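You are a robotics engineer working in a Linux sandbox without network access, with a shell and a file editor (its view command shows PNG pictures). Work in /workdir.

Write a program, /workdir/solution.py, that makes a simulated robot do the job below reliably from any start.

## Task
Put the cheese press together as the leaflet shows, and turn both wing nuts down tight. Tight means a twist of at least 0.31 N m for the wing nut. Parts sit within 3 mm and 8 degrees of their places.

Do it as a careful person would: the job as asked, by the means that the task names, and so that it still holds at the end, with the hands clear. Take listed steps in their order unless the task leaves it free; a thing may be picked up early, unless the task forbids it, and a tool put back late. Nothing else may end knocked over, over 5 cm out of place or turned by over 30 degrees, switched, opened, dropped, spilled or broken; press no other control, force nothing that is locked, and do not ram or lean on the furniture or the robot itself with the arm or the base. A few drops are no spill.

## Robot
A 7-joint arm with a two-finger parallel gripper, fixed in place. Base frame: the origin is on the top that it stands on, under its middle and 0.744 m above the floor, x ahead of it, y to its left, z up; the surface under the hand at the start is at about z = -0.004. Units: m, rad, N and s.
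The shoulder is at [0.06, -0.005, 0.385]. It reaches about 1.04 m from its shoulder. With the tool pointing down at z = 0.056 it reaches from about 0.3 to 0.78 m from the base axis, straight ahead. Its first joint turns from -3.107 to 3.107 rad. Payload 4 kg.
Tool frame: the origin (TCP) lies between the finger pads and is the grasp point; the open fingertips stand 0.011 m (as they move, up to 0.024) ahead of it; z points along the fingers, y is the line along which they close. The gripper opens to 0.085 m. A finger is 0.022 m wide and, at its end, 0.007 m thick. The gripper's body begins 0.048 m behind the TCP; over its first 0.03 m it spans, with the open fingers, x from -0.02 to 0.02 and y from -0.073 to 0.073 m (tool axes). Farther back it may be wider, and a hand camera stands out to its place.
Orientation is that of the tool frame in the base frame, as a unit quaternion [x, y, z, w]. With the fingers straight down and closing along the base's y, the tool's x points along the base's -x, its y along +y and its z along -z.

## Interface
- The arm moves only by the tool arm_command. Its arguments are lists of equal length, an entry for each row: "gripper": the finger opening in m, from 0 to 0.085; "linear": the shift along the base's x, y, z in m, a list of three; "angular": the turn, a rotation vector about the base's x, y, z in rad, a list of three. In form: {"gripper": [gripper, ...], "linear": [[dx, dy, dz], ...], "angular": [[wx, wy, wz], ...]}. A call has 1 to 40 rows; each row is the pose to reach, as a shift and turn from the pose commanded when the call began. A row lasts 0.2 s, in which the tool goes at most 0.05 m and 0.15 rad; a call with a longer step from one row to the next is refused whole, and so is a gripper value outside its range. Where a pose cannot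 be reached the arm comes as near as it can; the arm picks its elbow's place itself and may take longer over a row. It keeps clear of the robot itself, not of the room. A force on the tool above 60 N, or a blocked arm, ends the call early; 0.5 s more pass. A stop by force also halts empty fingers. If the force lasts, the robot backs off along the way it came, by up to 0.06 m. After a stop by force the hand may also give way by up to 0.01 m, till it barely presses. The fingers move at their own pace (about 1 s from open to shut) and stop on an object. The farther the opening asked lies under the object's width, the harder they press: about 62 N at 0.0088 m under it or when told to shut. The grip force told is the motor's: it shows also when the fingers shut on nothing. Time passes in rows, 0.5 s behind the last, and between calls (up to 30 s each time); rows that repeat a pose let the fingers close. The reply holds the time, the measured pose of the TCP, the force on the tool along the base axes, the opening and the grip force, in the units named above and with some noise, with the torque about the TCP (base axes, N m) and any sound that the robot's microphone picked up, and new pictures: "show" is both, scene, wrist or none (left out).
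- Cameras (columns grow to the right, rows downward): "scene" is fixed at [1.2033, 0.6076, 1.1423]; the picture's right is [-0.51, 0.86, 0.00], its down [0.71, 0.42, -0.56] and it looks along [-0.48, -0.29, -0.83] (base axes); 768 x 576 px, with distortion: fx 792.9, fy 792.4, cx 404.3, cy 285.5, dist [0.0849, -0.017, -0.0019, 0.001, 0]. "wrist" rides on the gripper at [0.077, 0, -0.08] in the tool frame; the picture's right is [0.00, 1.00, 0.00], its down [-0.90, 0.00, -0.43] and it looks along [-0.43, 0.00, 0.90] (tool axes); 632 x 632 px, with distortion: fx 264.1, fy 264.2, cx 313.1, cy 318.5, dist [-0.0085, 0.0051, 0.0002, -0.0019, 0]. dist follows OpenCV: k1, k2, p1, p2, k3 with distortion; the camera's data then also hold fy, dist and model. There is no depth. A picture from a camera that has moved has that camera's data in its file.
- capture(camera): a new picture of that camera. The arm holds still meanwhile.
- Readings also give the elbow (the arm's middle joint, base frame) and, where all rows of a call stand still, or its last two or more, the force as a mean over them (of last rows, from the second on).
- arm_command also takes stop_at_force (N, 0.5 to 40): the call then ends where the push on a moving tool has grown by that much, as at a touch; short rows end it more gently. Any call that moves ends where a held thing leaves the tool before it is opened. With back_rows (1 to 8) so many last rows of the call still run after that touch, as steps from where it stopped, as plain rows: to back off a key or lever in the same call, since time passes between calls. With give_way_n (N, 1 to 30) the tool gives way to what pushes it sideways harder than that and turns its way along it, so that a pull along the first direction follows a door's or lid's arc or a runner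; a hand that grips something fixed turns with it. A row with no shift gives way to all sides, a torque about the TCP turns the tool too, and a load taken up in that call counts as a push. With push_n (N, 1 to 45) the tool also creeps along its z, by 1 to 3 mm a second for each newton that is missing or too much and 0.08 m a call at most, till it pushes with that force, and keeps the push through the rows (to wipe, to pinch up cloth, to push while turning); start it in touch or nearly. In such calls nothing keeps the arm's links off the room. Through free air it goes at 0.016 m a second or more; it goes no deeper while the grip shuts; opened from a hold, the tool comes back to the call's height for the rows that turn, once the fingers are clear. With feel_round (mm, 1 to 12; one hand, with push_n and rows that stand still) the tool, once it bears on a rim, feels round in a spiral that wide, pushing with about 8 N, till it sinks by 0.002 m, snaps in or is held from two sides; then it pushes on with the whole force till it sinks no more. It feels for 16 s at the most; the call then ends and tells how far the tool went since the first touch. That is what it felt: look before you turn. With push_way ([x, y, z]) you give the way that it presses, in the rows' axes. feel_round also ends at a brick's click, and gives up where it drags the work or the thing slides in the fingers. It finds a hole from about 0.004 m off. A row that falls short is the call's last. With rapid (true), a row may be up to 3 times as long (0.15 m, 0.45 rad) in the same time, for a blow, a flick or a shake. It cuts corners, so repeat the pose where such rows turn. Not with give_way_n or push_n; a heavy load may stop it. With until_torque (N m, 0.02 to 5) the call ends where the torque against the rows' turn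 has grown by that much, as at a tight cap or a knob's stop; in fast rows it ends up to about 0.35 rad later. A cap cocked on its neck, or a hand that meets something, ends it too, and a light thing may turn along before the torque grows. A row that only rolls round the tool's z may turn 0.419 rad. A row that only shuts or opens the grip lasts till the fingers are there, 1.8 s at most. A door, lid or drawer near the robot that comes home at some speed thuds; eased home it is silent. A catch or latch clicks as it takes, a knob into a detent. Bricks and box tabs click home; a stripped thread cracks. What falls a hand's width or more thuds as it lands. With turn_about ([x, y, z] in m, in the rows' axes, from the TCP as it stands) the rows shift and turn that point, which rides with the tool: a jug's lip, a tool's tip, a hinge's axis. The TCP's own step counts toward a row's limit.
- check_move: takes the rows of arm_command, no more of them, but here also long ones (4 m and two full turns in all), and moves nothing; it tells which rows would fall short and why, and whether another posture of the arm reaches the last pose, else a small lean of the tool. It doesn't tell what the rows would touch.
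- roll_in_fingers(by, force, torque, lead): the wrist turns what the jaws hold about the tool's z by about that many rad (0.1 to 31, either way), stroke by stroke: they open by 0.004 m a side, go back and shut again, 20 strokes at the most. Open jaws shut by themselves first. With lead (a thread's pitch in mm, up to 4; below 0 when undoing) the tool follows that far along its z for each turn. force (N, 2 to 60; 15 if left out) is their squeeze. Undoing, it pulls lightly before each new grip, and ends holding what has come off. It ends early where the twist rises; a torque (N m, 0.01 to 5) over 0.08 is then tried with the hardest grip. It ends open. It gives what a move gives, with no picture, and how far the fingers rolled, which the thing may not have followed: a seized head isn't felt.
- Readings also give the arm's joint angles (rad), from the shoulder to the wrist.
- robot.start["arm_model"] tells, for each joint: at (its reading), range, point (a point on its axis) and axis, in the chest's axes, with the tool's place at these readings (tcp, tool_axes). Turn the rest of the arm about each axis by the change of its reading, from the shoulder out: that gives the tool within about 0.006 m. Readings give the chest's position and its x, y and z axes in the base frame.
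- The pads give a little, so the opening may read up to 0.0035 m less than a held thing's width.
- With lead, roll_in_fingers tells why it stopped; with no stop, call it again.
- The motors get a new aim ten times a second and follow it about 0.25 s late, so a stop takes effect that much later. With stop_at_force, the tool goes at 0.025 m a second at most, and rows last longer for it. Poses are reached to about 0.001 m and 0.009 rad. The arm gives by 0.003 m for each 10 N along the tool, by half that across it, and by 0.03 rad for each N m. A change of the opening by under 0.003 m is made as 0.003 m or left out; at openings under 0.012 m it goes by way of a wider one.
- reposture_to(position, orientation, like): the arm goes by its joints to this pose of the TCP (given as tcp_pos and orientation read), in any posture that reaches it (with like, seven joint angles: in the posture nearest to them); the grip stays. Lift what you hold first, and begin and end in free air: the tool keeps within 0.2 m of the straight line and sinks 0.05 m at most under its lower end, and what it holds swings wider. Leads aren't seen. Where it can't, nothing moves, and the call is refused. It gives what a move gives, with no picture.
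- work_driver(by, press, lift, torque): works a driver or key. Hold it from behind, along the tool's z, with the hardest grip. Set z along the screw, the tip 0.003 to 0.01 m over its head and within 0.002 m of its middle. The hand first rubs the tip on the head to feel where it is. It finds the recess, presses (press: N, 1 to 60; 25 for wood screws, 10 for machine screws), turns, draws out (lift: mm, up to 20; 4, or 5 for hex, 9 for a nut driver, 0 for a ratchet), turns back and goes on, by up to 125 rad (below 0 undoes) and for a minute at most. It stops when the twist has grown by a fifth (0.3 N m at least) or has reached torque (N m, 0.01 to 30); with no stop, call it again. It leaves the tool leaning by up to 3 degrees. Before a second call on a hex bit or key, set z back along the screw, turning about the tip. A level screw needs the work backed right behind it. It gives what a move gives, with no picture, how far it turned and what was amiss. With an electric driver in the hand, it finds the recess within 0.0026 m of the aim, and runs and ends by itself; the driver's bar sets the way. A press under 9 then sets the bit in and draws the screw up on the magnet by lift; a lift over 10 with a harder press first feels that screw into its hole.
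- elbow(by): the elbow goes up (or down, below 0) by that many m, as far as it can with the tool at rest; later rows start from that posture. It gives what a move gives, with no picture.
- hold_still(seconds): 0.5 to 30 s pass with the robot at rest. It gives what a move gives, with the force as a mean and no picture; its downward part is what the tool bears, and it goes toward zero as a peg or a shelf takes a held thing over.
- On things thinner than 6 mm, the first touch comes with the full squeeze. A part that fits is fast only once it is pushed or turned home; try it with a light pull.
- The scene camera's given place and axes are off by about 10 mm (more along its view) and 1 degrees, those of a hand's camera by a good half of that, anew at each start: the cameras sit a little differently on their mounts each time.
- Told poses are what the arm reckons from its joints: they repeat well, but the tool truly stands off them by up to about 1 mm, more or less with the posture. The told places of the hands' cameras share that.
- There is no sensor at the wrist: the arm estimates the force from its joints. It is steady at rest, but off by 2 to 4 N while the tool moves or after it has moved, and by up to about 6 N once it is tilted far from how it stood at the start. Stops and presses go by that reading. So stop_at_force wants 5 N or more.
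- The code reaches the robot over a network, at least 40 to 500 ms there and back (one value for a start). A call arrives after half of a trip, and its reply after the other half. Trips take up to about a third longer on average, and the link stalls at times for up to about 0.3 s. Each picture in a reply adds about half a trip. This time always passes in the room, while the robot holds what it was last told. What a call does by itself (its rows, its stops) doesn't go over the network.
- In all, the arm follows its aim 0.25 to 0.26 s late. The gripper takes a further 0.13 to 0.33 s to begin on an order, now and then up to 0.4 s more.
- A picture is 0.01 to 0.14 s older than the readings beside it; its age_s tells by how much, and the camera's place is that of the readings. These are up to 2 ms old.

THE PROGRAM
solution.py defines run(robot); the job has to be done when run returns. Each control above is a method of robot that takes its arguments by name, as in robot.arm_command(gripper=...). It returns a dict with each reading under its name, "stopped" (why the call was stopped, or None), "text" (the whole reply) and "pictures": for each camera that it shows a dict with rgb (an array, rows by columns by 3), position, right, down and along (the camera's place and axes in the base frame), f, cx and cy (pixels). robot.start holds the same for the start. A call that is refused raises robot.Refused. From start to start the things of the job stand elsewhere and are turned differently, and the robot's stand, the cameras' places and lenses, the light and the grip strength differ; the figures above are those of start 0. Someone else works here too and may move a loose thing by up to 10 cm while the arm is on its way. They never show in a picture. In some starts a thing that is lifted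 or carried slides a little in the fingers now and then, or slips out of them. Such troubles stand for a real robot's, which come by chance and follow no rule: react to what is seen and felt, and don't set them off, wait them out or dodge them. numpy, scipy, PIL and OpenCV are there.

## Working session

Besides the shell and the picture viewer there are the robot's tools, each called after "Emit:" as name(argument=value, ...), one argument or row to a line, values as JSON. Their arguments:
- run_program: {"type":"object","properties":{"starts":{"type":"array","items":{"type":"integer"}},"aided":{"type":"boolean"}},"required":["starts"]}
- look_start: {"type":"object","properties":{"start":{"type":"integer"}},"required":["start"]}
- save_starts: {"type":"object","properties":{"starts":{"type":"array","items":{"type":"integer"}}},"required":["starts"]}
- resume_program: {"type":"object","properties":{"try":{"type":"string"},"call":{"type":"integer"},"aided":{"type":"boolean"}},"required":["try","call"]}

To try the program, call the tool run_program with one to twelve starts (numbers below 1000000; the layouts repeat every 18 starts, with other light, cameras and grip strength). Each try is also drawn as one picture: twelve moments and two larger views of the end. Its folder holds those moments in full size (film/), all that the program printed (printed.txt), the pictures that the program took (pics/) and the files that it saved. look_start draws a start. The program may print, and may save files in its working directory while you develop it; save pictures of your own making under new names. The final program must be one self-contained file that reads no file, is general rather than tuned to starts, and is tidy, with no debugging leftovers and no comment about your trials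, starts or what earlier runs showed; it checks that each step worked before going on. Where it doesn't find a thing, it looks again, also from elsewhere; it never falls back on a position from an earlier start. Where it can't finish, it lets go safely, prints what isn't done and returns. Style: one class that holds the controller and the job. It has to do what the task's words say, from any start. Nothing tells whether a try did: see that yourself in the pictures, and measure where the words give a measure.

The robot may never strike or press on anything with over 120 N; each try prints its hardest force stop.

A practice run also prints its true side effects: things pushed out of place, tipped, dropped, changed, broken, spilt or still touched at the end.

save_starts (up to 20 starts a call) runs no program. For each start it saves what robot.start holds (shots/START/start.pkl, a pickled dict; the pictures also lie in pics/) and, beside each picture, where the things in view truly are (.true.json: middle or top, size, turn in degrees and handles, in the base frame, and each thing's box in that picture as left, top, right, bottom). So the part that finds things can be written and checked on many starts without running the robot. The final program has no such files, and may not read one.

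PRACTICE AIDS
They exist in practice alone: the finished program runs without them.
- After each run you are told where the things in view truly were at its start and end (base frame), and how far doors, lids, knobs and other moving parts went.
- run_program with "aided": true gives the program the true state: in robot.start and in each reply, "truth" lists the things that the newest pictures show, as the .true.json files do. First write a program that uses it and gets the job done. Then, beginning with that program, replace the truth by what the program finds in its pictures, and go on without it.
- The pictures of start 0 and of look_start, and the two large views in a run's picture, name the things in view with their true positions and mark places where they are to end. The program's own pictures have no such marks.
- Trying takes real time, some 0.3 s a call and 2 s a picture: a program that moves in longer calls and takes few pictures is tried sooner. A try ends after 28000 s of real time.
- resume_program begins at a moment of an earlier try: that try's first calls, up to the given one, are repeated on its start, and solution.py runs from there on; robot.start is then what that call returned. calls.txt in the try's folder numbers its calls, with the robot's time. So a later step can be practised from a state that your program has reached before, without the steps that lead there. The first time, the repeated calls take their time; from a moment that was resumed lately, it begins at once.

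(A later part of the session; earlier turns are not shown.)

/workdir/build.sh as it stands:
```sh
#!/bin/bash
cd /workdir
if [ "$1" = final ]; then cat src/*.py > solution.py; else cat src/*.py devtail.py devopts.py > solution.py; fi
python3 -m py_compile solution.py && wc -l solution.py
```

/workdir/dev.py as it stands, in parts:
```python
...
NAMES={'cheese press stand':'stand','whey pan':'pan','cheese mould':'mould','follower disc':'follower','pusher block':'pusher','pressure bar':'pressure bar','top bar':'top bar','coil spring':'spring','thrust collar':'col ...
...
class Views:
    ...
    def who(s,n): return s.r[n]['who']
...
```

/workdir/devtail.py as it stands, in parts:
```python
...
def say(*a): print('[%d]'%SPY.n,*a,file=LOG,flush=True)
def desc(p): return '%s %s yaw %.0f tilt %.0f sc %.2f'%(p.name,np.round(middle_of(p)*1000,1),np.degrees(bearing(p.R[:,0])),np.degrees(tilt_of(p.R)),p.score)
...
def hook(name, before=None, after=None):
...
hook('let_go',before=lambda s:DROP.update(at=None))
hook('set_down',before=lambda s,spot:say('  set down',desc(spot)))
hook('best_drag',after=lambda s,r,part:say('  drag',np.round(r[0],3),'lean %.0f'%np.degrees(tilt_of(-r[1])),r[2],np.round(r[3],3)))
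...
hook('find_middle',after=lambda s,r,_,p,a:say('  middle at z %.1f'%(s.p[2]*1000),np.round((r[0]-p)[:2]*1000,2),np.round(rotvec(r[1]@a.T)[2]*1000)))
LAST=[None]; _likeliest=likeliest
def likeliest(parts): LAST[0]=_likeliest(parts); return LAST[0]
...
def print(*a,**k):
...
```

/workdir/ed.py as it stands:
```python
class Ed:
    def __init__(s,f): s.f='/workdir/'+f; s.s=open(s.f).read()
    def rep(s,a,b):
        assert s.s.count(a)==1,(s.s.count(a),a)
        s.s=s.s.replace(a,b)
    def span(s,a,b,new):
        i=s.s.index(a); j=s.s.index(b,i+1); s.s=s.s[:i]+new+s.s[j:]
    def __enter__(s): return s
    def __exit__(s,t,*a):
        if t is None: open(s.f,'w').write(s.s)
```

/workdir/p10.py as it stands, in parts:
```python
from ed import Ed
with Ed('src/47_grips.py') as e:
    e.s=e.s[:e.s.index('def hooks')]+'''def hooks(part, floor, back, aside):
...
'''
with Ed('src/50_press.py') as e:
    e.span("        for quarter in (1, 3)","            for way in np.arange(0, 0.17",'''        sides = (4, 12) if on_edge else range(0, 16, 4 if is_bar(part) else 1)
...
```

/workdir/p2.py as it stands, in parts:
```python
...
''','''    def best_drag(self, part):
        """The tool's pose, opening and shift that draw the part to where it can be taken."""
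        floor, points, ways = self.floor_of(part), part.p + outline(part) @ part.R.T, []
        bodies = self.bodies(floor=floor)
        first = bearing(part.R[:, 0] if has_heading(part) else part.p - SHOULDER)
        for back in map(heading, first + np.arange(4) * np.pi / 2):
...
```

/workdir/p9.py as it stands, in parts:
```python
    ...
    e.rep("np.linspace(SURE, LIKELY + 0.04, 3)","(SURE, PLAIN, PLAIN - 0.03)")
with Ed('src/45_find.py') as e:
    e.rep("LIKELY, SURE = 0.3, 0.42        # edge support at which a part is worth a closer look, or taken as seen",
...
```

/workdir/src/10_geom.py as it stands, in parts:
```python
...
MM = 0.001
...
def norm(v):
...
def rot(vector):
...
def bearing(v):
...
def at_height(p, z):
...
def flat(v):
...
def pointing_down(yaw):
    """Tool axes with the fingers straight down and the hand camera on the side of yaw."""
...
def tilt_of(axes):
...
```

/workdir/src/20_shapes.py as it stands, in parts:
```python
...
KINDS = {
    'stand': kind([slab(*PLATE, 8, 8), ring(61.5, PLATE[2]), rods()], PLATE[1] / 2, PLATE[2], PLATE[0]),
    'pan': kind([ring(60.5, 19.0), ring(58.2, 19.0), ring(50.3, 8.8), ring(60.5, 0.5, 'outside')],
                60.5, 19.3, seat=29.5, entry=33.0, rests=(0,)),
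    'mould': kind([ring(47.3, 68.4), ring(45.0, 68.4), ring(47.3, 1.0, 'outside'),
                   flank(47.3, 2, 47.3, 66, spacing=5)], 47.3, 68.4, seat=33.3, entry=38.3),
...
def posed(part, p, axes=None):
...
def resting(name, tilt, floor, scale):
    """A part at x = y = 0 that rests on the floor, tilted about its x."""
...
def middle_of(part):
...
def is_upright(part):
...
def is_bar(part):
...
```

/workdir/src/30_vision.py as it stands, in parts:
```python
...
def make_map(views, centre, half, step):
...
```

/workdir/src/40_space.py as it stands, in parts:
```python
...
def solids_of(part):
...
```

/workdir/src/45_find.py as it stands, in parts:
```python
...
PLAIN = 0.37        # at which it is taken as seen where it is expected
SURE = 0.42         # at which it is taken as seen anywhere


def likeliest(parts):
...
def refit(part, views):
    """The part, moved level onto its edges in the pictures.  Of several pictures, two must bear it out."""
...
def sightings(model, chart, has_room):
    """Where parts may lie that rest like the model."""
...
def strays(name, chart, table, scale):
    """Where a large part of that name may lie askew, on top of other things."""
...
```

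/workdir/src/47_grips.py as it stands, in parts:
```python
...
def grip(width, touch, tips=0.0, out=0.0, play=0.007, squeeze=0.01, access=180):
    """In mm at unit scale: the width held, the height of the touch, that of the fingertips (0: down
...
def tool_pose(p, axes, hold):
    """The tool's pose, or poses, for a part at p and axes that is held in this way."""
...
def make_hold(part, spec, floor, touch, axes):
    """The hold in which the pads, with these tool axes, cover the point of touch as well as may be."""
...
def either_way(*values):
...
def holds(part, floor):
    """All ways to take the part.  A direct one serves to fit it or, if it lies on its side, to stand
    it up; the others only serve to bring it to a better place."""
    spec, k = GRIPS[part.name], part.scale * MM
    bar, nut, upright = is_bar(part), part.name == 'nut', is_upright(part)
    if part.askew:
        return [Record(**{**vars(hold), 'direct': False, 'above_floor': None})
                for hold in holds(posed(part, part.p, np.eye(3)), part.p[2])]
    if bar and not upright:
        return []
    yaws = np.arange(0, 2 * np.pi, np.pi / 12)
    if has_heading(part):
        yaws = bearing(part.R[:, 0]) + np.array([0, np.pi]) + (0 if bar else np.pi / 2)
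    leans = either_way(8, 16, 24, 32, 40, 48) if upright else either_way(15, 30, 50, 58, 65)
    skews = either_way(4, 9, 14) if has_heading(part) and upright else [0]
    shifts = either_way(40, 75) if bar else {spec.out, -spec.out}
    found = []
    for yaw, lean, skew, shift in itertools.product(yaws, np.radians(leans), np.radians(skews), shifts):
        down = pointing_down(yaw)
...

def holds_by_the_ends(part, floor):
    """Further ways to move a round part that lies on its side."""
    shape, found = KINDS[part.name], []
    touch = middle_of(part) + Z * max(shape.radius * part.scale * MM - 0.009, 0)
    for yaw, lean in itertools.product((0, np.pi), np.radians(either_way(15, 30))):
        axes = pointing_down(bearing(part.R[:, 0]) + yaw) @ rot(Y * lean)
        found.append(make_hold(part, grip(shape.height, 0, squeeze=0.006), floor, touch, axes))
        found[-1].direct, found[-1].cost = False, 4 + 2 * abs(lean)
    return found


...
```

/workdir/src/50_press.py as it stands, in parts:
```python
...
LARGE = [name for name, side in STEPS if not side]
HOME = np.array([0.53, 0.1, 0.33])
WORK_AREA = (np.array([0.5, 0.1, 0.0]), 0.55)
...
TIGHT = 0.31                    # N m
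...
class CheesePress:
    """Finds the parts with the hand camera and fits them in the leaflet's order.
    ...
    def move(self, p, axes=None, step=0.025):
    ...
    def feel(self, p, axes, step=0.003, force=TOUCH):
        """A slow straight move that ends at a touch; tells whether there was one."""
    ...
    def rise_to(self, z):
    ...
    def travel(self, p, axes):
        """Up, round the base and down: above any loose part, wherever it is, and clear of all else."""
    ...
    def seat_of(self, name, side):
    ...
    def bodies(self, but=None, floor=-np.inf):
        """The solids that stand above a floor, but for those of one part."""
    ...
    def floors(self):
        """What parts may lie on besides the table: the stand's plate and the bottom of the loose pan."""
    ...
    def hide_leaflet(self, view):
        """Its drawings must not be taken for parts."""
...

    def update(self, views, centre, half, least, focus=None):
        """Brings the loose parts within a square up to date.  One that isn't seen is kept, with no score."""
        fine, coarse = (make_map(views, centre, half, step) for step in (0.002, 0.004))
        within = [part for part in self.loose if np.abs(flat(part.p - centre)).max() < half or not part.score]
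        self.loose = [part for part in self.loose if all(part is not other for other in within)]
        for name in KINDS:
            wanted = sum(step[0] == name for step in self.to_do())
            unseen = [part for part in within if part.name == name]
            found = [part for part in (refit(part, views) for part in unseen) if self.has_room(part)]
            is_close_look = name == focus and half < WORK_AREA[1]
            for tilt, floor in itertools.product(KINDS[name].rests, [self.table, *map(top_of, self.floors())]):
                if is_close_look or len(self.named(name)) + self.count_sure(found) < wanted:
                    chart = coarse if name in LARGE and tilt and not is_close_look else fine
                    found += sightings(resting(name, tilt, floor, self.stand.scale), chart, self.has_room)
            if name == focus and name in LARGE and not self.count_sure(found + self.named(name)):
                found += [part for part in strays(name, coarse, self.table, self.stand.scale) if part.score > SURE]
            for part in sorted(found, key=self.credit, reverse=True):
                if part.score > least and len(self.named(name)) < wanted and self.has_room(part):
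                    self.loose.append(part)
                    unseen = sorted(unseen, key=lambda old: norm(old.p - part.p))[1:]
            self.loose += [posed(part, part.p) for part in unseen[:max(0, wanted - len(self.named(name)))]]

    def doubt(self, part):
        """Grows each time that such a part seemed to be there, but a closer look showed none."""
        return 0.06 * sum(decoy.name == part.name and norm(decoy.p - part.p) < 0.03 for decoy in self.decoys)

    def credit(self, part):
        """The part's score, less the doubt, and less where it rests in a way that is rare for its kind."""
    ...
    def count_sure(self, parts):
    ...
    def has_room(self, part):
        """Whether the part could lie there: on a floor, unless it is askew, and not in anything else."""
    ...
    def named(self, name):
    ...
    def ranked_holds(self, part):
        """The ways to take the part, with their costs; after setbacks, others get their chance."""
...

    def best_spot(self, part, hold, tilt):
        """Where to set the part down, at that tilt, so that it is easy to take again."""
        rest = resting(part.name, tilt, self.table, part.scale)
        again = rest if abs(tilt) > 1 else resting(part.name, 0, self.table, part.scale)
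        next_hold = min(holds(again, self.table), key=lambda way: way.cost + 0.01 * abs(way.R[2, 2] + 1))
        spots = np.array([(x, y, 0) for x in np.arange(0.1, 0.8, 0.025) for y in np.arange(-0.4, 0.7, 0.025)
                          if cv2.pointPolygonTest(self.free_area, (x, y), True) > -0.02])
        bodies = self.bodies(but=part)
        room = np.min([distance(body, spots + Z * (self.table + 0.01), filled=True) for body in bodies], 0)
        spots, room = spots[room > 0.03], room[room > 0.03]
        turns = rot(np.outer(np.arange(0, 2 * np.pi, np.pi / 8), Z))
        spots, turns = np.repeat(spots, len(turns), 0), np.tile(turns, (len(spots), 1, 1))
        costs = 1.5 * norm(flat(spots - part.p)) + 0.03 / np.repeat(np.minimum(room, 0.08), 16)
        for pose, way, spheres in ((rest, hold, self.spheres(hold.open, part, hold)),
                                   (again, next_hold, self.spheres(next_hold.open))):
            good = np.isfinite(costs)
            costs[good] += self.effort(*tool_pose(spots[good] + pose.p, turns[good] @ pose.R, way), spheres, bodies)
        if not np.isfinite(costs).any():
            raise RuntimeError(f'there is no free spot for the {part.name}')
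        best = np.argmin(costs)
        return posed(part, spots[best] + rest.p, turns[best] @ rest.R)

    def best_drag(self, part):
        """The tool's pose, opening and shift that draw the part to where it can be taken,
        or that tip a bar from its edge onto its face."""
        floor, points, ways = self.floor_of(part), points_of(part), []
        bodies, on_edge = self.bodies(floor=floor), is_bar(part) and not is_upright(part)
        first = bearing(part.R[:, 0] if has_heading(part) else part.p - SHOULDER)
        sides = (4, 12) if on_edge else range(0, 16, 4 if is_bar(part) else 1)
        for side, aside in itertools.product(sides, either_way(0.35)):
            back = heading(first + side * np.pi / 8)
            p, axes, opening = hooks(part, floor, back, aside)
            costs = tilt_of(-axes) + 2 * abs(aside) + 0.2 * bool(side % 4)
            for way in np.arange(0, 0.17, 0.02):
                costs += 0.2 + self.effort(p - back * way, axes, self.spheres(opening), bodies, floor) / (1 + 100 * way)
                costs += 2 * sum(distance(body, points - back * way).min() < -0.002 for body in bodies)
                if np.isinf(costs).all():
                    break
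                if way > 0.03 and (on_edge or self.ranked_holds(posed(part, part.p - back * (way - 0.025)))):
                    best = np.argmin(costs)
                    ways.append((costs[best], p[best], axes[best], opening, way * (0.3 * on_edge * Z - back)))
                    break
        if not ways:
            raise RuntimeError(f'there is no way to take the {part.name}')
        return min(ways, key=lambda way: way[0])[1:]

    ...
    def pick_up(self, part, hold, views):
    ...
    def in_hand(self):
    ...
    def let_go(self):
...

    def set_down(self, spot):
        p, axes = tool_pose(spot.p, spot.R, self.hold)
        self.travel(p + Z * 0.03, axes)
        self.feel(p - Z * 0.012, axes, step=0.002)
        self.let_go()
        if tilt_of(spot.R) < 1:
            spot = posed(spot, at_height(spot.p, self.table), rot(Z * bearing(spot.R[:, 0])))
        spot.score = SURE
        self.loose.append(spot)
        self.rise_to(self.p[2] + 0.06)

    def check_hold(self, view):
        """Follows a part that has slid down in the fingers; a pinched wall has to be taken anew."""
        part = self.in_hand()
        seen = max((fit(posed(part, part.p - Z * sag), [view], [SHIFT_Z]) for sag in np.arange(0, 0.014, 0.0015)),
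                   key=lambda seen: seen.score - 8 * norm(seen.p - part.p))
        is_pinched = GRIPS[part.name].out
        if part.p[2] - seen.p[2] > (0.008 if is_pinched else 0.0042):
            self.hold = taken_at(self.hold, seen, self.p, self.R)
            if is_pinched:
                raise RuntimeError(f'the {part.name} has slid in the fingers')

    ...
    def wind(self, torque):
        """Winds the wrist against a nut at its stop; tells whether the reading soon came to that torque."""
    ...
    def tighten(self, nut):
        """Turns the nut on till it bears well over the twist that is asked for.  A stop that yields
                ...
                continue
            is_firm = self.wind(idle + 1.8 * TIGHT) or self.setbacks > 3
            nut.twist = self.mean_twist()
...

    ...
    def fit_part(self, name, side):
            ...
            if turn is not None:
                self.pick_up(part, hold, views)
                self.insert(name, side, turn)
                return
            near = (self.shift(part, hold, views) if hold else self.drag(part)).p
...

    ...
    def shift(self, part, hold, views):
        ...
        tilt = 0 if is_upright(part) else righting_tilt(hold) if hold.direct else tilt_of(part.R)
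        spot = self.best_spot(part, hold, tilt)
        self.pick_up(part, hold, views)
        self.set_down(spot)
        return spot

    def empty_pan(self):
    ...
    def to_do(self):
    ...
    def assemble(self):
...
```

```bash
cd /workdir && cat > /tmp/e5.py <<'E'
from ed import Ed
with Ed('src/50_press.py') as e:
    e.span('    def set_down(self, spot):','    def check_hold','''    def set_down(self, tilt):
        """Sets the held part on a free spot, at that tilt.  Where it touches too soon, something may
        lie there unseen, unless it touches just as soon at another spot."""
        blocked, gap = [], 0.0
        for _ in range(4):
            spot = self.best_spot(tilt, blocked)
            p, axes = tool_pose(spot.p, spot.R, self.hold)
            self.travel(p + Z * 0.045, axes)
            self.feel(p - Z * 0.012, axes, step=0.0025)
            last_gap, gap = gap, self.p[2] - p[2]
            if gap < 0.005 or abs(gap - last_gap) < 0.003:
                break
            blocked += solids_of(spot)
        self.let_go()
        if tilt_of(spot.R) < 1:
            spot = posed(spot, at_height(spot.p, self.table), rot(Z * bearing(spot.R[:, 0])))
        spot.score = SURE
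        self.loose.append(spot)
        if is_bar(spot):
            self.move(self.p - axes[:, 2] * 0.025, step=0.005)
        self.rise_to(self.p[2] + 0.06)
        return spot

''')
    e.rep('''    def best_spot(self, part, hold, tilt):
        """Where to set the part down, at that tilt, so that it is easy to take again."""
''','''    def best_spot(self, tilt, blocked):
        """Where to set the held part down, at that tilt, so that it is easy to take again."""
        part, hold = self.in_hand(), self.hold
''')
    e.rep("        bodies = self.bodies(but=part)\n        room = np.min","        bodies = self.bodies() + blocked\n        room = np.min")
    e.rep('''        spot = self.best_spot(part, hold, tilt)
        self.pick_up(part, hold, views)
        self.set_down(spot)
        return spot
''','''        self.pick_up(part, hold, views)
        return self.set_down(tilt)
''')
    e.rep('''            part = self.in_hand()
            self.set_down(self.best_spot(part, self.hold, 0 if is_upright(part) else tilt_of(self.held.R)))
''','''            self.set_down(0 if is_upright(self.in_hand()) else tilt_of(self.held.R))
''')
    e.rep('''        """The tool's pose, opening and shift that draw the part to where it can be taken,
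        or that tip a bar from its edge onto its face."""''','''        """The tool's pose, opening and shift that draw the part to where it can be taken."""''')
    e.rep("        bodies, on_edge = self.bodies(floor=floor), is_bar(part) and not is_upright(part)\n","        bodies = self.bodies(floor=floor)\n")
    e.rep('''        sides = (4, 12) if on_edge else range(0, 16, 4 if is_bar(part) else 1)
        for side, aside in itertools.product(sides, either_way(0.35)):''','''        for side, aside in itertools.product(range(0, 16, 4 if is_bar(part) else 1), either_way(0.35)):''')
    e.rep("if way > 0.03 and (on_edge or self.ranked_holds(posed(part, part.p - back * (way - 0.025)))):","if way > 0.03 and self.ranked_holds(posed(part, part.p - back * (way - 0.025))):")
    e.rep("way * (0.3 * on_edge * Z - back)))","-way * back))")
with Ed('src/47_grips.py') as e:
    e.rep('''    if bar and not upright:
        return []
''','''    if bar and not upright:
        return holds_on_edge(part, floor)
''')
    e.rep('''def holds_by_the_ends(''','''def holds_on_edge(bar, floor):
    """Ways to take a bar that stands on its edge, so high up that it can be leaned over onto its face."""
    shape, k, found = KINDS[bar.name], bar.scale * MM, []
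    for yaw, lean, shift in itertools.product((0, np.pi), np.radians(either_way(10, 20)), either_way(40)):
        touch = middle_of(bar) + k * (Z * (shape.radius + 3) + bar.R[:, 0] * shift)
        axes = pointing_down(bearing(bar.R[:, 0]) + yaw) @ rot(Y * lean)
        found.append(make_hold(bar, grip(shape.height, 0), floor, touch, axes))
        found[-1].direct, found[-1].cost = True, 4 * abs(lean) + 0.02 * abs(shift)
    return found


def holds_by_the_ends(''')
with Ed('devtail.py') as e:
    e.rep("hook('set_down',before=lambda s,spot:say('  set down',desc(spot)))","hook('best_spot',after=lambda s,spot,*a:(say('  set down',desc(spot)),LAST.__setitem__(1,tool_pose(spot.p,spot.R,s.hold)[0])))\nhook('let_go',before=lambda s:LAST[1] is not None and (say('  gap %.1f'%(1000*(s.p[2]-LAST[1][2]))),LAST.__setitem__(1,None)))")
    e.rep("LAST=[None];","LAST=[None,None];")
E
PYTHONPATH=. python3 /tmp/e5.py; python3 -c "
import pickle
S=pickle.load(open('runs/038_start103/states.pkl','rb')); print([k for k in S if 150<k<215])"; sed -n 190,200p runs/038_start103/dev_calls.txt | cut -c1-150
```

```text
[155, 160, 162, 164, 166, 168, 182, 184, 186, 188, 199, 201, 203, 210, 212, 214]
279 arm_command 3 {} t 812.5 [0.6703, 0.0733, 0.1172] F [-0.3, -0.6, -0.9] T [-0.01, -0.09, -0.2] w 0.0605 0.1 q [ 0.04  1.02 -0.16  1.16  0.17  0.97 
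280 arm_command 14 {} t 816.6 [0.6888, 0.0851, 0.1974] F [-1.26, 0.22, 0.47] T [-0.11, -0.4, -0.04] w 0.0853 0.0 q [-0.04  0.96 -0.41  1.08  0.37  1.1
282 arm_command 17 {} t 820.9 [0.6892, 0.0852, 0.1976] F [-0.5, 0.55, -0.07] T [-0.17, -0.18, -0.2] w 0.0853 0.0 q [ 0.08  0.92 -0.1   1.08  0.09  1.0
284 arm_command 17 {} t 825.1 [0.6893, 0.0856, 0.1974] F [0.05, -0.09, -0.11] T [0.03, -0.08, -0.14] w 0.0853 0.0 q [ 0.23  0.92  0.21  1.09 -0.18  1.
286 arm_command 5 {} t 857.7 [0.6897, 0.0863, 0.37] F [-0.9, 0.8, 0.3] T [-0.15, -0.21, -0.04] w 0.0853 0.0 q [ 0.22  0.81  0.23  0.75 -0.16  1.54 -1.
287 reposture_to 0 {'position': [0.53, 0.1, 0.33], 'like': [0.20963984587421253, 0.5, 0, 1.45, 0, 1.2, 0], 'orientation': [0.9945114199909509, 0.10462
288 arm_command 15 {} t 865.7 [0.3298, -0.1894, 0.3297] F [0.6, 0.6, -0.7] T [-0.01, -0.02, -0.15] w 0.0853 0.0 q [-0.25 -0.06  0.34  2.24  0.05  0.66
290 arm_command 11 {} t 869.6 [0.3891, 0.0278, 0.3308] F [-1.7, 0.2, -0.8] T [-0.11, -0.31, -0.22] w 0.0853 0.1 q [ 0.08 -0.05  0.    2.22 -0.    0.67
291 arm_command 2 {} t 870.6 [0.3891, 0.0278, 0.3307] F [-1.7, 0.25, -0.79] T [-0.13, -0.31, -0.22] w 0.0853 0.1 q [ 0.08 -0.05  0.    2.22 -0.    0.6
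293 arm_command 11 {} t 873.7 [0.2921, 0.2337, 0.3304] F [-0.1, 0.9, -0.4] T [-0.05, -0.24, -0.23] w 0.0853 0.0 q [ 0.42 -0.04 -0.35  2.22 -0.04  0.67
295 arm_command 10 {} t 876.6 [0.4754, 0.4602, 0.33] F [-0.2, 0.6, -0.5] T [-0.1, -0.2, -0.12] w 0.0853 0.1 q [ 0.66  0.61 -0.3   1.33  0.24  0.93 -0.
```

```bash
cd /workdir && cat >> devtail.py <<'E'
def halt_at(name):
    def f(s,n,side):
        if n==name: raise KeyboardInterrupt
    hook('fit_part',before=f)
E
cat > devopts.py <<'E'
RESUME=('038_start103',160)
halt_at('spring')
def main(job): job.assemble()
E
./build.sh
```

```text
1922 solution.py
```

Emit:
resume_program(
  try="038_start103",
  call=160,
  aided=true,
)

```text
start 103: the program ran to its end; ended at 468 s after 51 calls; force stops 0; side effects: none; picture: runs/039_start103/film.png
truly, at the start (base frame, m): cheese press stand middle [0.374, 0.085, 0.102], turned -179.0 degrees; whey pan middle [0.573, 0.134, 0.008], turned -179.0 degrees; cheese mould middle [0.574, -0.003, 0.033], turned 4.0 degrees; follower disc middle [0.695, 0.016, 0.024], turned -179.0 degrees; pusher block middle [0.68, 0.167, 0.042], turned -6.0 degrees; pressure bar middle [0.813, 0.11, 0.007], turned 91.0 degrees; top bar middle [0.728, -0.112, 0.003], turned 4.0 degrees; coil spring middle [0.766, 0.049, 0.018], turned 105.0 degrees; thrust collar middle [0.416, -0.05, 0.002], turned -87.0 degrees; coil spring middle [0.758, 0.182, 0.018], turned -110.0 degrees; thrust collar middle [0.573, 0.134, 0.006], turned 91.0 degrees; wing nut middle [0.344, -0.045, 0.005], turned 91.0 degrees; wing nut middle [0.7, 0.083, 0.01], turned 177.0 degrees; cheese press leaflet middle [0.375, -0.228, 0.127], turned -179.0 degrees
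truly, at the end (base frame, m): cheese press stand middle [0.374, 0.085, 0.102], turned -179.0 degrees; whey pan middle [0.373, 0.086, 0.038], turned 152.0 degrees; cheese mould middle [0.373, 0.085, 0.068], turned 34.0 degrees; follower disc middle [0.374, 0.085, 0.062], turned -133.0 degrees; pusher block middle [0.374, 0.085, 0.089], turned 25.0 degrees; pressure bar middle [0.373, 0.085, 0.132], turned 1.0 degrees; top bar middle [0.728, -0.112, 0.003], turned 4.0 degrees; coil spring middle [0.766, 0.049, 0.018], turned 105.0 degrees; thrust collar middle [0.416, -0.05, 0.002], turned -87.0 degrees; coil spring middle [0.758, 0.182, 0.018], turned -110.0 degrees; thrust collar middle [0.475, -0.074, 0.002], turned 113.0 degrees; wing nut middle [0.344, -0.045, 0.005], turned 91.0 degrees; wing nut middle [0.7, 0.083, 0.01], turned 177.0 degrees; cheese press leaflet middle [0.375, -0.228, 0.127], turned -179.0 degrees
```

```bash
cd /workdir && cat runs/039_start103/log.txt | cut -c1-200; sed -i 's/160/199/' devopts.py; ./build.sh
```

```text
[160] ===== ('pressure bar', 0) t 0
[166] found pressure bar [812.7 109.7   7.7] yaw 91 tilt 0 sc 0.53 (err [-0.3 -0.3  0.7] yaw 91 tilt 0)
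[166]   pick direct False lean 0 skew 9 yaw 91 p [-0.   2.6 27.1]
[174]   held w 34.7 (33.7) hold [-0.2  2.7 27.1] q [ 0.1   1.41 -0.23  0.5   0.27  1.09  1.35]
[174]   set down pressure bar [675.   75.    7.7] yaw 22 tilt 0 sc 0.00
[176]   set down pressure bar [625.  175.    7.7] yaw 45 tilt 0 sc 0.00
[178]   gap 0.0
[187] found pressure bar [624.8 174.7   7.7] yaw 45 tilt 0 sc 0.55 (err [-0.2 -0.3  0.7] yaw 45 tilt 0)
[187]   pick direct True lean 0 skew 0 yaw 45 p [ 0.   0.  24.6]
[198]   held w 33.5 (33.7) hold [ 0.4 -0.  23.4] q [ 0.24  1.1  -0.13  1.28  0.16  0.77  0.38]
[200]   aim [373.9  85.  148.1] stand [373.5  85. ] 0.78 deg sc 0.69 q [ 0.26  0.25 -0.01  2.1   0.01  0.79 -0.25]
[204]   aim [373.8  85.  148.1] stand [373.4  85. ] 0.75 deg sc 0.70 q [ 0.26  0.29 -0.01  2.14  0.01  0.7  -0.26]
[207]   lowered: off [ 0.3 -0.1 -0.6]
[211]   seated True sc 0.50 [-0.9 -0.7 -3. ] (err [ 0.8 -0.   1.7] yaw 1 tilt 0)
[211] halted
[211] end t 467.8 real 109
1922 solution.py
```

Emit:
resume_program(
  try="038_start103",
  call=199,
  aided=true,
)

```text
start 103: the program ran to its end; ended at 3358 s after 777 calls; force stops 0; side effects: none; picture: runs/040_start103/film.png
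truly, at the start (base frame, m): cheese press stand middle [0.374, 0.085, 0.102], turned -179.0 degrees; whey pan middle [0.573, 0.134, 0.008], turned -179.0 degrees; cheese mould middle [0.574, -0.003, 0.033], turned 4.0 degrees; follower disc middle [0.695, 0.016, 0.024], turned -179.0 degrees; pusher block middle [0.68, 0.167, 0.042], turned -6.0 degrees; pressure bar middle [0.813, 0.11, 0.007], turned 91.0 degrees; top bar middle [0.728, -0.112, 0.003], turned 4.0 degrees; coil spring middle [0.766, 0.049, 0.018], turned 105.0 degrees; thrust collar middle [0.416, -0.05, 0.002], turned -87.0 degrees; coil spring middle [0.758, 0.182, 0.018], turned -110.0 degrees; thrust collar middle [0.573, 0.134, 0.006], turned 91.0 degrees; wing nut middle [0.344, -0.045, 0.005], turned 91.0 degrees; wing nut middle [0.7, 0.083, 0.01], turned 177.0 degrees; cheese press leaflet middle [0.375, -0.228, 0.127], turned -179.0 degrees
truly, at the end (base frame, m): cheese press stand middle [0.374, 0.085, 0.102], turned -179.0 degrees; whey pan middle [0.373, 0.086, 0.038], turned 152.0 degrees; cheese mould middle [0.373, 0.085, 0.068], turned 34.0 degrees; follower disc middle [0.374, 0.085, 0.062], turned -133.0 degrees; pusher block middle [0.374, 0.085, 0.089], turned 25.0 degrees; pressure bar middle [0.652, 0.131, 0.016], turned -22.0 degrees; top bar middle [0.728, -0.112, 0.003], turned 4.0 degrees; coil spring middle [0.766, 0.049, 0.018], turned 105.0 degrees; thrust collar middle [0.416, -0.05, 0.002], turned -87.0 degrees; coil spring middle [0.758, 0.182, 0.018], turned -110.0 degrees; thrust collar middle [0.475, -0.074, 0.002], turned 113.0 degrees; wing nut middle [0.344, -0.045, 0.005], turned 91.0 degrees; wing nut middle [0.7, 0.084, 0.01], turned 177.0 degrees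; cheese press leaflet middle [0.375, -0.228, 0.127], turned -179.0 degrees
Setback: the pressure bar is not in sight.
Setback: the pressure bar is not in sight.
Setback: the pressure bar is not in sight.
Setback: the pressure bar is not in sight.
Setback: the pressure bar is not in sight.
Setback: the pressure bar is not in sight.
Setback: the pressure bar is not in sight.
Setback: the pressure bar is not in sight.
Not done: fitting the pressure bar, fitting the spring, fitting the spring, fitting the top bar, fitting the collar, fitting the collar, fitting the nut, fitting the nut, turning the wing nuts down tight.
```

```bash
cd /workdir && cat runs/040_start103/log.txt | cut -c1-200
```

```text
[199] ===== ('pressure bar', 0) t 0
[205] found pressure bar [661.6  69.9  15.5] yaw 115 tilt 90 sc 0.42 (err [-0.4 -0.1  0.5] yaw -65 tilt 90)
[205]   pick direct True lean 0 skew 0 yaw -65 p [ 0.  30.2  9. ]
[212]   held w 17.7 (18.0) hold [ 0.3 30.   9. ] q [ 0.29  1.09  0.36  1.23 -0.42  0.88 -0.98]
[212]   set down pressure bar [652.6 131.4  17.4] yaw 158 tilt 50 sc 0.00
[216]   gap -0.6
[245] SURVEY [('pre', 0.3), ('top', 0.59), ('spr', 0.69), ('spr', 0.69), ('nut', 0.58), ('nut', 0.43), ('col', 0.64), ('col', 0.63)]
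[267] SURVEY [('pre', 0.41), ('top', 0.4), ('spr', 0.69), ('spr', 0.68), ('nut', 0.59), ('nut', 0.43), ('col', 0.64), ('col', 0.61)]
[289] SURVEY [('pre', 0.31), ('top', 0.58), ('spr', 0.69), ('spr', 0.68), ('nut', 0.6), ('nut', 0.0), ('col', 0.65), ('col', 0.64)]
[289] >>> Setback: the pressure bar is not in sight.
[289] RECOVER t 777.9
[309] SURVEY [('pre', 0.32), ('top', 0.55), ('spr', 0.72), ('spr', 0.65), ('nut', 0.57), ('nut', 0.39), ('col', 0.67), ('col', 0.61)]
[315]   seated False sc 0.16 [ 0.6 -0.6 -3. ] (err [-278.3  -45.8  117.7] yaw -22 tilt 135)
[315] ===== ('pressure bar', 0) t 878.6
[341] SURVEY [('pre', 0.31), ('top', 0.57), ('spr', 0.7), ('spr', 0.67), ('nut', 0.59), ('nut', 0.41), ('col', 0.64), ('col', 0.63)]
[365] SURVEY [('pre', 0.31), ('top', 0.57), ('spr', 0.7), ('spr', 0.67), ('nut', 0.58), ('nut', 0.41), ('col', 0.63), ('col', 0.63)]
[389] SURVEY [('pre', 0.31), ('top', 0.59), ('spr', 0.7), ('spr', 0.67), ('nut', 0.6), ('nut', 0.39), ('col', 0.66), ('col', 0.64)]
[389] >>> Setback: the pressure bar is not in sight.
[389] RECOVER t 1133.2
[408] SURVEY [('pre', 0.3), ('top', 0.58), ('spr', 0.68), ('spr', 0.66), ('nut', 0.61), ('nut', 0.38), ('col', 0.64), ('col', 0.64)]
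[414]   seated False sc 0.15 [ 0.5 -0.1 -3. ] (err [-278.4  -45.7  117.7] yaw -22 tilt 135)
[414] ===== ('pressure bar', 0) t 1235.9
[441] SURVEY [('pre', 0.32), ('top', 0.59), ('spr', 0.71), ('spr', 0.66), ('nut', 0.57), ('nut', 0.39), ('col', 0.65), ('col', 0.63)]
[465] SURVEY [('pre', 0.3), ('top', 0.58), ('spr', 0.66), ('spr', 0.64), ('nut', 0.57), ('nut', 0.45), ('col', 0.62), ('col', 0.6)]
[487] SURVEY [('pre', 0.33), ('top', 0.59), ('spr', 0.69), ('spr', 0.68), ('nut', 0.6), ('nut', 0.44), ('col', 0.63), ('col', 0.63)]
[487] >>> Setback: the pressure bar is not in sight.
[487] RECOVER t 1498.0
[504] SURVEY [('pre', 0.31), ('top', 0.58), ('spr', 0.71), ('spr', 0.67), ('nut', 0.56), ('nut', 0.4), ('col', 0.65), ('col', 0.6)]
[510]   seated False sc 0.16 [ 0.7 -1.3 -3. ] (err [-278.5  -45.8  117.7] yaw -22 tilt 135)
[510] ===== ('pressure bar', 0) t 1595.1
[536] SURVEY [('pre', 0.33), ('top', 0.58), ('spr', 0.7), ('spr', 0.66), ('nut', 0.55), ('nut', 0.4), ('col', 0.64), ('col', 0.62)]
[559] SURVEY [('pre', 0.33), ('top', 0.57), ('spr', 0.71), ('spr', 0.67), ('nut', 0.57), ('nut', 0.4), ('col', 0.64), ('col', 0.63)]
[589] SURVEY [('pre', 0.42), ('top', 0.59), ('spr', 0.72), ('spr', 0.68), ('nut', 0.6), ('nut', 0.44), ('col', 0.64), ('col', 0.62)]
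[589] >>> Setback: the pressure bar is not in sight.
[589] RECOVER t 1882.8
[607] SURVEY [('pre', 0.49), ('top', 0.59), ('spr', 0.71), ('spr', 0.67), ('nut', 0.58), ('nut', 0.43), ('col', 0.64), ('col', 0.64)]
[613]   seated False sc 0.16 [ 0.3 -1.4 -3. ] (err [-278.4  -45.7  117.7] yaw -22 tilt 135)
[613] ===== ('pressure bar', 0) t 1981.0
[635] SURVEY [('pre', 0.31), ('top', 0.59), ('spr', 0.71), ('spr', 0.68), ('nut', 0.59), ('nut', 0.43), ('col', 0.64), ('col', 0.6)]
[663] SURVEY [('pre', 0.34), ('top', 0.59), ('spr', 0.69), ('spr', 0.66), ('nut', 0.58), ('nut', 0.44), ('col', 0.64), ('col', 0.62)]
[689] SURVEY [('pre', 0.33), ('top', 0.58), ('spr', 0.7), ('spr', 0.66), ('nut', 0.61), ('nut', 0.39), ('col', 0.66), ('col', 0.64)]
[689] >>> Setback: the pressure bar is not in sight.
[689] RECOVER t 2232.2
[706] SURVEY [('pre', 0.43), ('top', 0.56), ('spr', 0.72), ('spr', 0.65), ('nut', 0.57), ('nut', 0.4), ('col', 0.64), ('col', 0.62)]
[712]   seated False sc 0.15 [ 0.2 -1.3 -6. ] (err [-278.4  -45.7  117.7] yaw -22 tilt 135)
[712] ===== ('pressure bar', 0) t 2329.5
[735] SURVEY [('pre', 0.51), ('top', 0.59), ('spr', 0.71), ('spr', 0.69), ('nut', 0.57), ('nut', 0.42), ('col', 0.64), ('col', 0.6)]
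[757] SURVEY [('pre', 0.39), ('top', 0.38), ('spr', 0.7), ('spr', 0.68), ('nut', 0.59), ('nut', 0.43), ('col', 0.63), ('col', 0.62)]
[780] SURVEY [('pre', 0.31), ('top', 0.58), ('spr', 0.7), ('spr', 0.67), ('nut', 0.57), ('nut', 0.44), ('col', 0.64), ('col', 0.6)]
[780] >>> Setback: the pressure bar is not in sight.
[780] RECOVER t 2586.4
[798] SURVEY [('pre', 0.33), ('top', 0.59), ('spr', 0.69), ('spr', 0.67), ('nut', 0.59), ('nut', 0.42), ('col', 0.66), ('col', 0.63)]
[804]   seated False sc 0.15 [ 0.2 -2.  -6. ] (err [-278.5  -45.8  117.7] yaw -22 tilt 135)
[804] ===== ('pressure bar', 0) t 2686.9
[827] SURVEY [('pre', 0.42), ('top', 0.58), ('spr', 0.71), ('spr', 0.65), ('nut', 0.58), ('nut', 0.4), ('col', 0.65), ('col', 0.62)]
[850] SURVEY [('pre', 0.53), ('top', 0.57), ('spr', 0.71), ('spr', 0.7), ('nut', 0.57), ('nut', 0.42), ('col', 0.64), ('col', 0.62)]
[873] SURVEY [('pre', 0.32), ('top', 0.59), ('spr', 0.71), ('spr', 0.67), ('nut', 0.59), ('nut', 0.43), ('col', 0.64), ('col', 0.6)]
[873] >>> Setback: the pressure bar is not in sight.
[873] RECOVER t 2950.6
[890] SURVEY [('pre', 0.32), ('top', 0.59), ('spr', 0.7), ('spr', 0.69), ('nut', 0.58), ('nut', 0.44), ('col', 0.64), ('col', 0.63)]
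[897]   seated False sc 0.15 [ 0.5 -0.  -3. ] (err [-278.3  -45.7  117.7] yaw -22 tilt 135)
[897] ===== ('pressure bar', 0) t 3049.8
[925] SURVEY [('pre', 0.33), ('top', 0.58), ('spr', 0.7), ('spr', 0.65), ('nut', 0.6), ('nut', 0.0), ('col', 0.65), ('col', 0.62)]
[948] SURVEY [('pre', 0.34), ('top', 0.58), ('spr', 0.7), ('spr', 0.67), ('nut', 0.58), ('nut', 0.42), ('col', 0.64), ('col', 0.62)]
[975] SURVEY [('pre', 0.31), ('top', 0.42), ('spr', 0.72), ('spr', 0.69), ('nut', 0.56), ('nut', 0.43), ('col', 0.65), ('col', 0.58)]
[975] >>> Setback: the pressure bar is not in sight.
[976] >>> Not done: fitting the pressure bar, fitting the spring, fitting the spring, fitting the top bar, fitting the collar, fitting the collar, fitting the nut, fitting the nut, turning the wing nu
[976] end t 3357.5 real 4299
```

```bash
cd /workdir; ls runs/040_start103/v02[0-3]*.png; python3 - <<'E'
import cv2,numpy as np,glob
fs=sorted(glob.glob('runs/040_start103/v02[0-3]*.png'))[:8]
ims=[cv2.imread(f)[60:480,60:572] for f in fs]
for im,f in zip(ims,fs): cv2.putText(im,f[-8:-4],(5,20),0,0.7,(0,255,255),2)
cv2.imwrite('v/edge.png',np.vstack([np.hstack(ims[1:4]),np.hstack(ims[4:7])]))
E
```

```text
runs/040_start103/v0201.png
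runs/040_start103/v0203.png
runs/040_start103/v0205.png
runs/040_start103/v0207.png
runs/040_start103/v0223.png
runs/040_start103/v0225.png
runs/040_start103/v0227.png
runs/040_start103/v0232.png
runs/040_start103/v0234.png
runs/040_start103/v0236.png
runs/040_start103/v0238.png
```

View /workdir/v/edge.png

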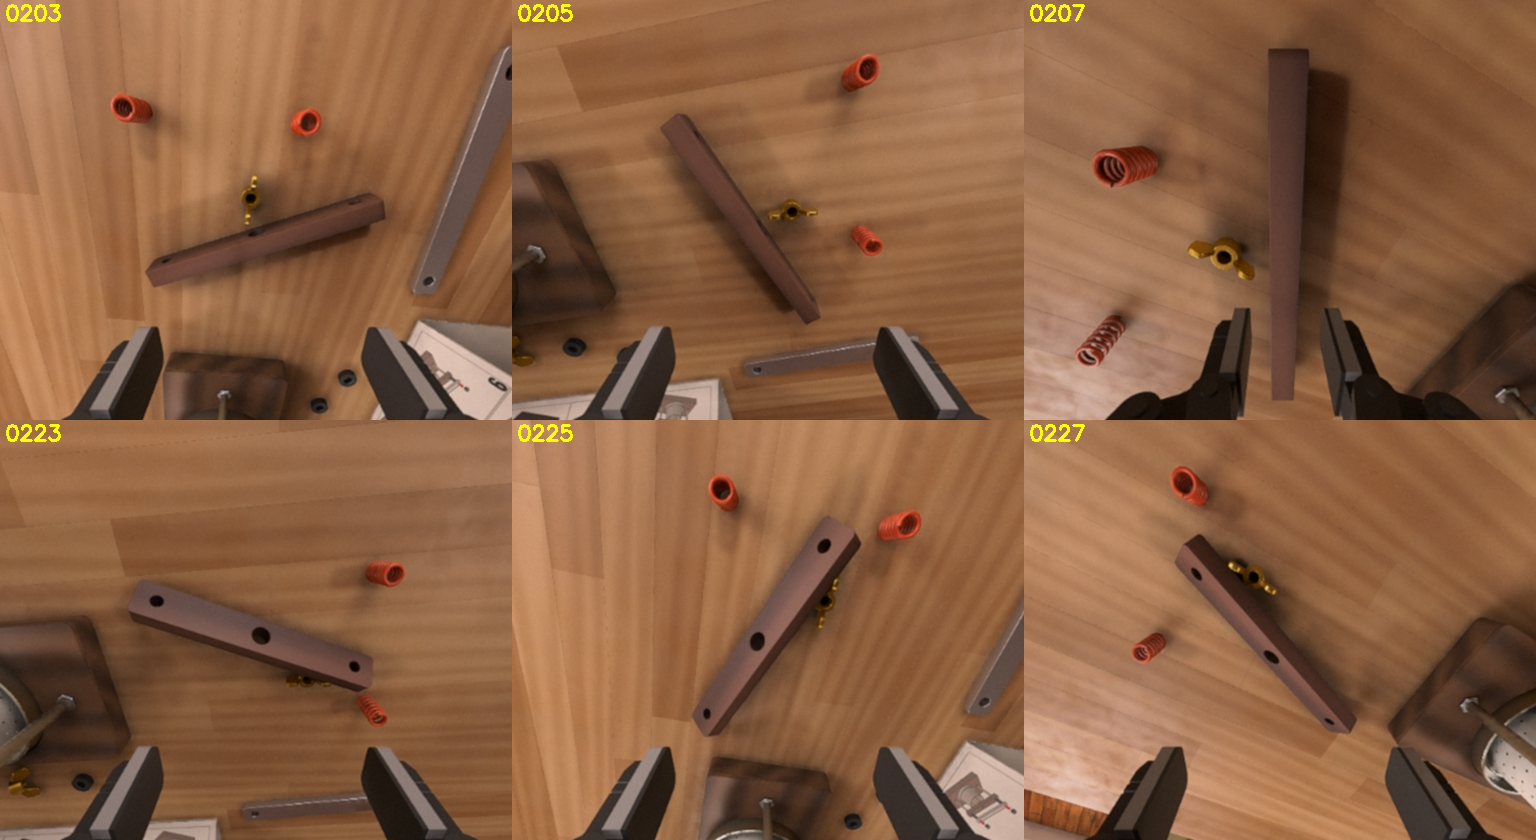

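```bash
cd /workdir && cat dev.py | head -60; cat s27.py; cat s11.py
```

```text
import glob,pickle,time,sys,json
for _f in sorted(glob.glob('/workdir/src/*.py')): exec(compile(open(_f).read(),_f,'exec'))
from mont import mont
np.set_printoptions(precision=4,suppress=True,linewidth=170)
NAMES={'cheese press stand':'stand','whey pan':'pan','cheese mould':'mould','follower disc':'follower','pusher block':'pusher','pressure bar':'pressure bar','top bar':'top bar','coil spring':'spring','thrust collar':'collar','wing nut':'nut','cheese press leaflet':'leaflet'}
def view_of(r,mount):
    return make_view(r['pictures']['wrist'],(np.array(r['tcp_pos']),Rotation.from_quat(r['orientation']).as_matrix()),r['width'],mount)
def calib(vs):
    pairs=matched_rays(vs); m=solve_mount(pairs)
    for v in vs: remount(v,m)
    return m,pairs
def overlay(v,part,half=None,k=None,edges=None):
    P,T=visible_edges(part,v.p); uv=project(v,P); ok=sample(v.free,uv[None])[0]>0
    c=(uv.min(0)+uv.max(0))/2; half=half or int(min(316,np.ptp(uv,axis=0).max()*0.6+6)); k=k or 160/half
    M=np.array([[k,0,k*(half-c[0])],[0,k,k*(half-c[1])]])
    im=cv2.warpAffine(v.rgb[:,:,::-1],M,(int(2*half*k),)*2,flags=cv2.INTER_CUBIC)
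    for u,o in zip(uv@M[:,:2].T+M[:,2],ok): cv2.circle(im,tuple(np.round(u*8).astype(int)),9,(0,255,0) if o else (255,0,255),-1,cv2.LINE_AA,3)
    cv2.putText(im,'%s %.2f'%(part.name,part.score),(4,16),0,0.55,(0,255,255),2)
    return im
def truth_of(L):
    out=[]
    for r in L:
        for o in r.get('truth',[]):
            if not any(o['name']==t['name'] and norm(np.array(o['centre'])-t['centre'])<0.01 for t in out): out.append(o)
    return out
class Views:
    def __init__(s,d):
        s.d=d; s.r={r['n']:r for r in pickle.load(open(f'/workdir/runs/{d}/views.pkl','rb'))}; s.m=list(s.r.values())[-1]['mount']
    def __iter__(s): return iter(s.r)
    def __contains__(s,n): return n in s.r
    def who(s,n): return s.r[n]['who']
    def __getitem__(s,n):
        r=s.r[n]; v=Record(rgb=cv2.imread(f'/workdir/runs/{s.d}/v%04d.png'%n)[:,:,::-1].copy(),K=r['K'],told=r['told'],tool=r['tool'],opening=r['opening'],info=Record(**r))
        remount(v,s.m); return v
load_views=Views
import glob,re,collections,sys
S=collections.defaultdict(list); F=collections.defaultdict(list)
for f in sorted(sum((glob.glob(f'runs/{p}*/log.txt') for p in sys.argv[1:]),[])):
    cur=None
    for l in open(f):
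        m=re.search(r"===== \('([a-z ]+)'",l)
        if m: cur=m[1]
        m=re.search(r'seated (\w+) sc ([\d.]+) \[(.*?)\](?: \(err \[(.*?)\])?',l)
        if m:
            e=[float(x) for x in m[4].split()] if m[4] else [0,0,0]
            true=max(abs(e[0]),abs(e[1]))<9 and abs(e[2])<12
            S[cur,true,m[1]].append((float(m[2]),f[5:-8]))
        m=re.search(r'found ([a-z ]+) \[.*tilt (\d+) sc ([\d.]+)(?: \(err \[(.*?)\])?',l)
        if m:
            e=[float(x) for x in m[4].split()] if m[4] else [0,0,0]
            F[m[1],int(m[2])>30,max(map(abs,e))<8].append((float(m[3]),f[5:-8]))
for D in (S,F):
  for k in sorted(D,key=str):
    v=sorted(D[k]); print(k,len(v),'min',v[:2],'med',v[len(v)//2][0],'max',v[-1])
  print()
from s9 import *
d=sys.argv[1]; a,b=map(int,sys.argv[2:4]); names=sys.argv[4:]
S=pickle.load(open(f'runs/{d}/states.pkl','rb')); W={r['n']:r for r in pickle.load(open(f'runs/{d}/views.pkl','rb'))}
last=None
for n in sorted(S):
    if a<=n<=b:
        s=pickle.loads(S[n])
        t=[(p.name[:3],np.round(middle_of(p)*1000).astype(int).tolist(),round(np.degrees(tilt_of(p.R))),round(p.score,2)) for p in s['loose'] if not names or p.name in names]
        if t!=last: print(n, W[n]['who'] if n in W else '',t,'TRUE',[(o['centre'],o['yaw'],o['tilt']) for o in W[n]['truth'] if NAMES.get(o['name']) in names] if n in W else '')
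        last=t
```

```bash
cd /workdir && cat > s37.py <<'E'
from dev import *
import __main__
__main__.Record=Record
cv2.setNumThreads(1)
for d in sys.argv[1:]:
    V=Views(d); S=pickle.load(open(f'runs/{d}/states.pkl','rb'))
    ns=[n for n in V if V.who(n)=='inspect']; T={'nut':[], 'collar':[]}; F={'nut':[], 'collar':[]}; t0=time.time(); cnt=0
    for i in range(0,min(len(ns)-2,30),3):
        tri=ns[i:i+3]; job=CheesePress.__new__(CheesePress); vars(job).update(pickle.loads(S[tri[-1]])); [vars(p).setdefault('askew',False) for p in job.loose]
        views=[V[n] for n in tri]
        for v in views:
            v.screens=[b for st in job.fitted if st[0]!='nut' for b in solids_of(job.seat_of(*st))]; job.hide_leaflet(v)
        p,R=views[1].tool; centre=p+R[:,2]*(job.table+0.02-p[2])/R[2,2]
        truth=[o for v in views for o in v.info.truth]
        fine=make_map(views,centre,0.13,0.002); cnt+=1
        for name in T:
            keep=job.loose; job.loose=[p for p in keep if p.name!=name]; found=[]
            for tilt,floor in itertools.product(KINDS[name].rests,[job.table,*map(top_of,job.floors())]):
                found+=sightings(resting(name,tilt,floor,job.stand.scale),fine,job.has_room)
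            found=[p for p in found if job.has_room(p)]; job.loose=keep
            tr={tuple(o['centre']) for o in truth if NAMES.get(o['name'])==name}
            for c in tr:
                if np.abs(flat(c-centre)).max()<0.12: T[name].append(round(max([job.credit(p) for p in found if norm(middle_of(p)-c)<0.012]+[0]),2))
            bad=[p for p in found if all(norm(middle_of(p)-c)>0.03 for c in tr)]
            if bad: F[name].append(round(max(map(job.credit,bad)),2))
    print(d,'%.1fs'%((time.time()-t0)/cnt),*['%s T %s F %s'%(n,sorted(T[n]),sorted(F[n])[-3:]) for n in T],flush=True)
E
export OMP_NUM_THREADS=1 OPENBLAS_NUM_THREADS=1; (python3 s37.py 035_start38 035_start39 035_start40 034_start20 034_start21 > o1.txt 2>&1 &) ; python3 s37.py 035_start48 035_start52 034_start22 034_start24 034_start25 > o2.txt 2>&1; sleep 20; cat o1.txt o2.txt | sed 's/np.float64//g'
```

```text
035_start38 5.3s nut T [0.41, 0.54, 0.56, 0.57, 0.58, 0.59, 0.6, 0.61, 0.62] F [0.31, 0.31, 0.33] collar T [0.68, 0.68, 0.7, 0.72, 0.72, 0.73, 0.73, 0.74, 0.76, 0.8] F [0.21, 0.22, 0.23]
035_start39 5.4s nut T [0.2, 0.23, 0.27, 0.29, 0.38, 0.47, 0.51, 0.52, 0.53, 0.53, 0.55, 0.55, 0.56, 0.59, 0.59] F [0.3, 0.31, 0.32] collar T [0.55, 0.57, 0.63, 0.68, 0.7, 0.7, 0.76] F [0.23, 0.23, 0.25]
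035_start40 5.1s nut T [0.41, 0.54, 0.56, 0.56, 0.61] F [0.32, 0.32, 0.34] collar T [0.61, 0.62, 0.63, 0.66, 0.68, 0.68, 0.76, 0.77, 0.77, 0.78, 0.79] F [0.22, 0.24, 0.25]
034_start20 3.4s nut T [0.57, 0.58, 0.59] F [0.36, 0.36, 0.36] collar T [0.17, 0.5, 0.6, 0.66, 0.67, 0.68, 0.71] F [0.34, 0.36, 0.38]
034_start21 3.2s nut T [0.23, 0.34, 0.44, 0.44, 0.52, 0.54] F [0.31, 0.33, 0.34] collar T [0.16, 0.58] F [0.24, 0.24, 0.28]
035_start48 4.8s nut T [0.46, 0.5, 0.5, 0.52, 0.56, 0.57, 0.58, 0.59, 0.61, 0.61] F [0.31, 0.32, 0.34] collar T [0.57, 0.61, 0.71] F [0.22, 0.25, 0.27]
035_start52 5.5s nut T [0.52, 0.54, 0.56, 0.58] F [0.3, 0.31, 0.32] collar T [0.57, 0.58, 0.74, 0.75] F [0.22, 0.22, 0.25]
034_start22 5.6s nut T [0.3, 0.33, 0.35, 0.36, 0.45, 0.45] F [0.31, 0.33, 0.33] collar T [0.22, 0.4, 0.48, 0.53, 0.55, 0.56, 0.57, 0.57, 0.58, 0.59, 0.59] F [0.38, 0.43, 0.46]
034_start24 4.9s nut T [0.54, 0.56] F [0.33, 0.33, 0.34] collar T [0.15, 0.55, 0.71] F [0.26, 0.28, 0.3]
034_start25 7.6s nut T [0.4, 0.46, 0.57] F [0.29, 0.3, 0.33] collar T [0.15, 0.29, 0.66, 0.69, 0.77, 0.77] F [0.26, 0.27, 0.3]
```

```bash
cd /workdir && cat > /tmp/e6.py <<'E'
from ed import Ed
with Ed('src/50_press.py') as e:
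    e.span('    def update(self, views','    def doubt(self','''    def update(self, views, centre, half, least, focus=None):
        """Brings the loose parts within a square up to date.  One that isn't seen is kept, with no score.
        A small one that is clear from close by counts even if all of its kind are thought to be elsewhere."""
        fine, coarse = (make_map(views, centre, half, step) for step in (0.002, 0.004))
        within = [part for part in self.loose if np.abs(flat(part.p - centre)).max() < half or not part.score]
        self.loose = [part for part in self.loose if all(part is not other for other in within)]
        for name in KINDS:
            wanted = sum(step[0] == name for step in self.to_do())
            unseen = [part for part in within if part.name == name]
            found = [part for part in (refit(part, views) for part in unseen) if self.has_room(part)]
            is_close_look = wanted and name in (focus, *SMALL) and half < WORK_AREA[1]
            for tilt, floor in itertools.product(KINDS[name].rests, [self.table, *map(top_of, self.floors())]):
                if is_close_look or len(self.named(name)) + self.count_sure(found) < wanted:
                    chart = coarse if name in LARGE and tilt and not is_close_look else fine
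                    found += sightings(resting(name, tilt, floor, self.stand.scale), chart, self.has_room)
            if name == focus and name in LARGE and not self.count_sure(found + self.named(name)):
                found += [part for part in strays(name, coarse, self.table, self.stand.scale) if part.score > SURE]
            for part in sorted(found, key=self.credit, reverse=True):
                is_clear = is_close_look and name in SMALL and self.credit(part) > CLEAR
                if (is_clear or part.score > least and len(self.named(name)) < wanted) and self.has_room(part):
                    self.loose.append(part)
                    unseen = sorted(unseen, key=lambda old: norm(old.p - part.p))[1:]
            self.loose += [posed(part, part.p) for part in unseen[:max(0, wanted - len(self.named(name)))]]

''')
    e.rep("HOME = np.array","SMALL = ['collar', 'nut']\nHOME = np.array")
    e.rep("self.wind(idle + 1.8 * TIGHT)","self.wind(idle + 2 * TIGHT)")
with Ed('src/45_find.py') as e:
    e.rep("SURE = 0.42         # at which it is taken as seen anywhere\n","SURE = 0.42         # at which it is taken as seen anywhere\nCLEAR = 0.5         # at which it is taken as seen although none is missing\n")
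E
PYTHONPATH=. python3 /tmp/e6.py
cat >> devtail.py <<'E'
def halt_after(n):
    def f(s):
        if s.setbacks>=n: raise KeyboardInterrupt
    hook('recover',before=f)
E
cat > devopts.py <<'E'
RESUME=('038_start103',199)
halt_at('spring'); halt_after(1)
def main(job): job.assemble()
E
./build.sh
```

```text
1930 solution.py
```

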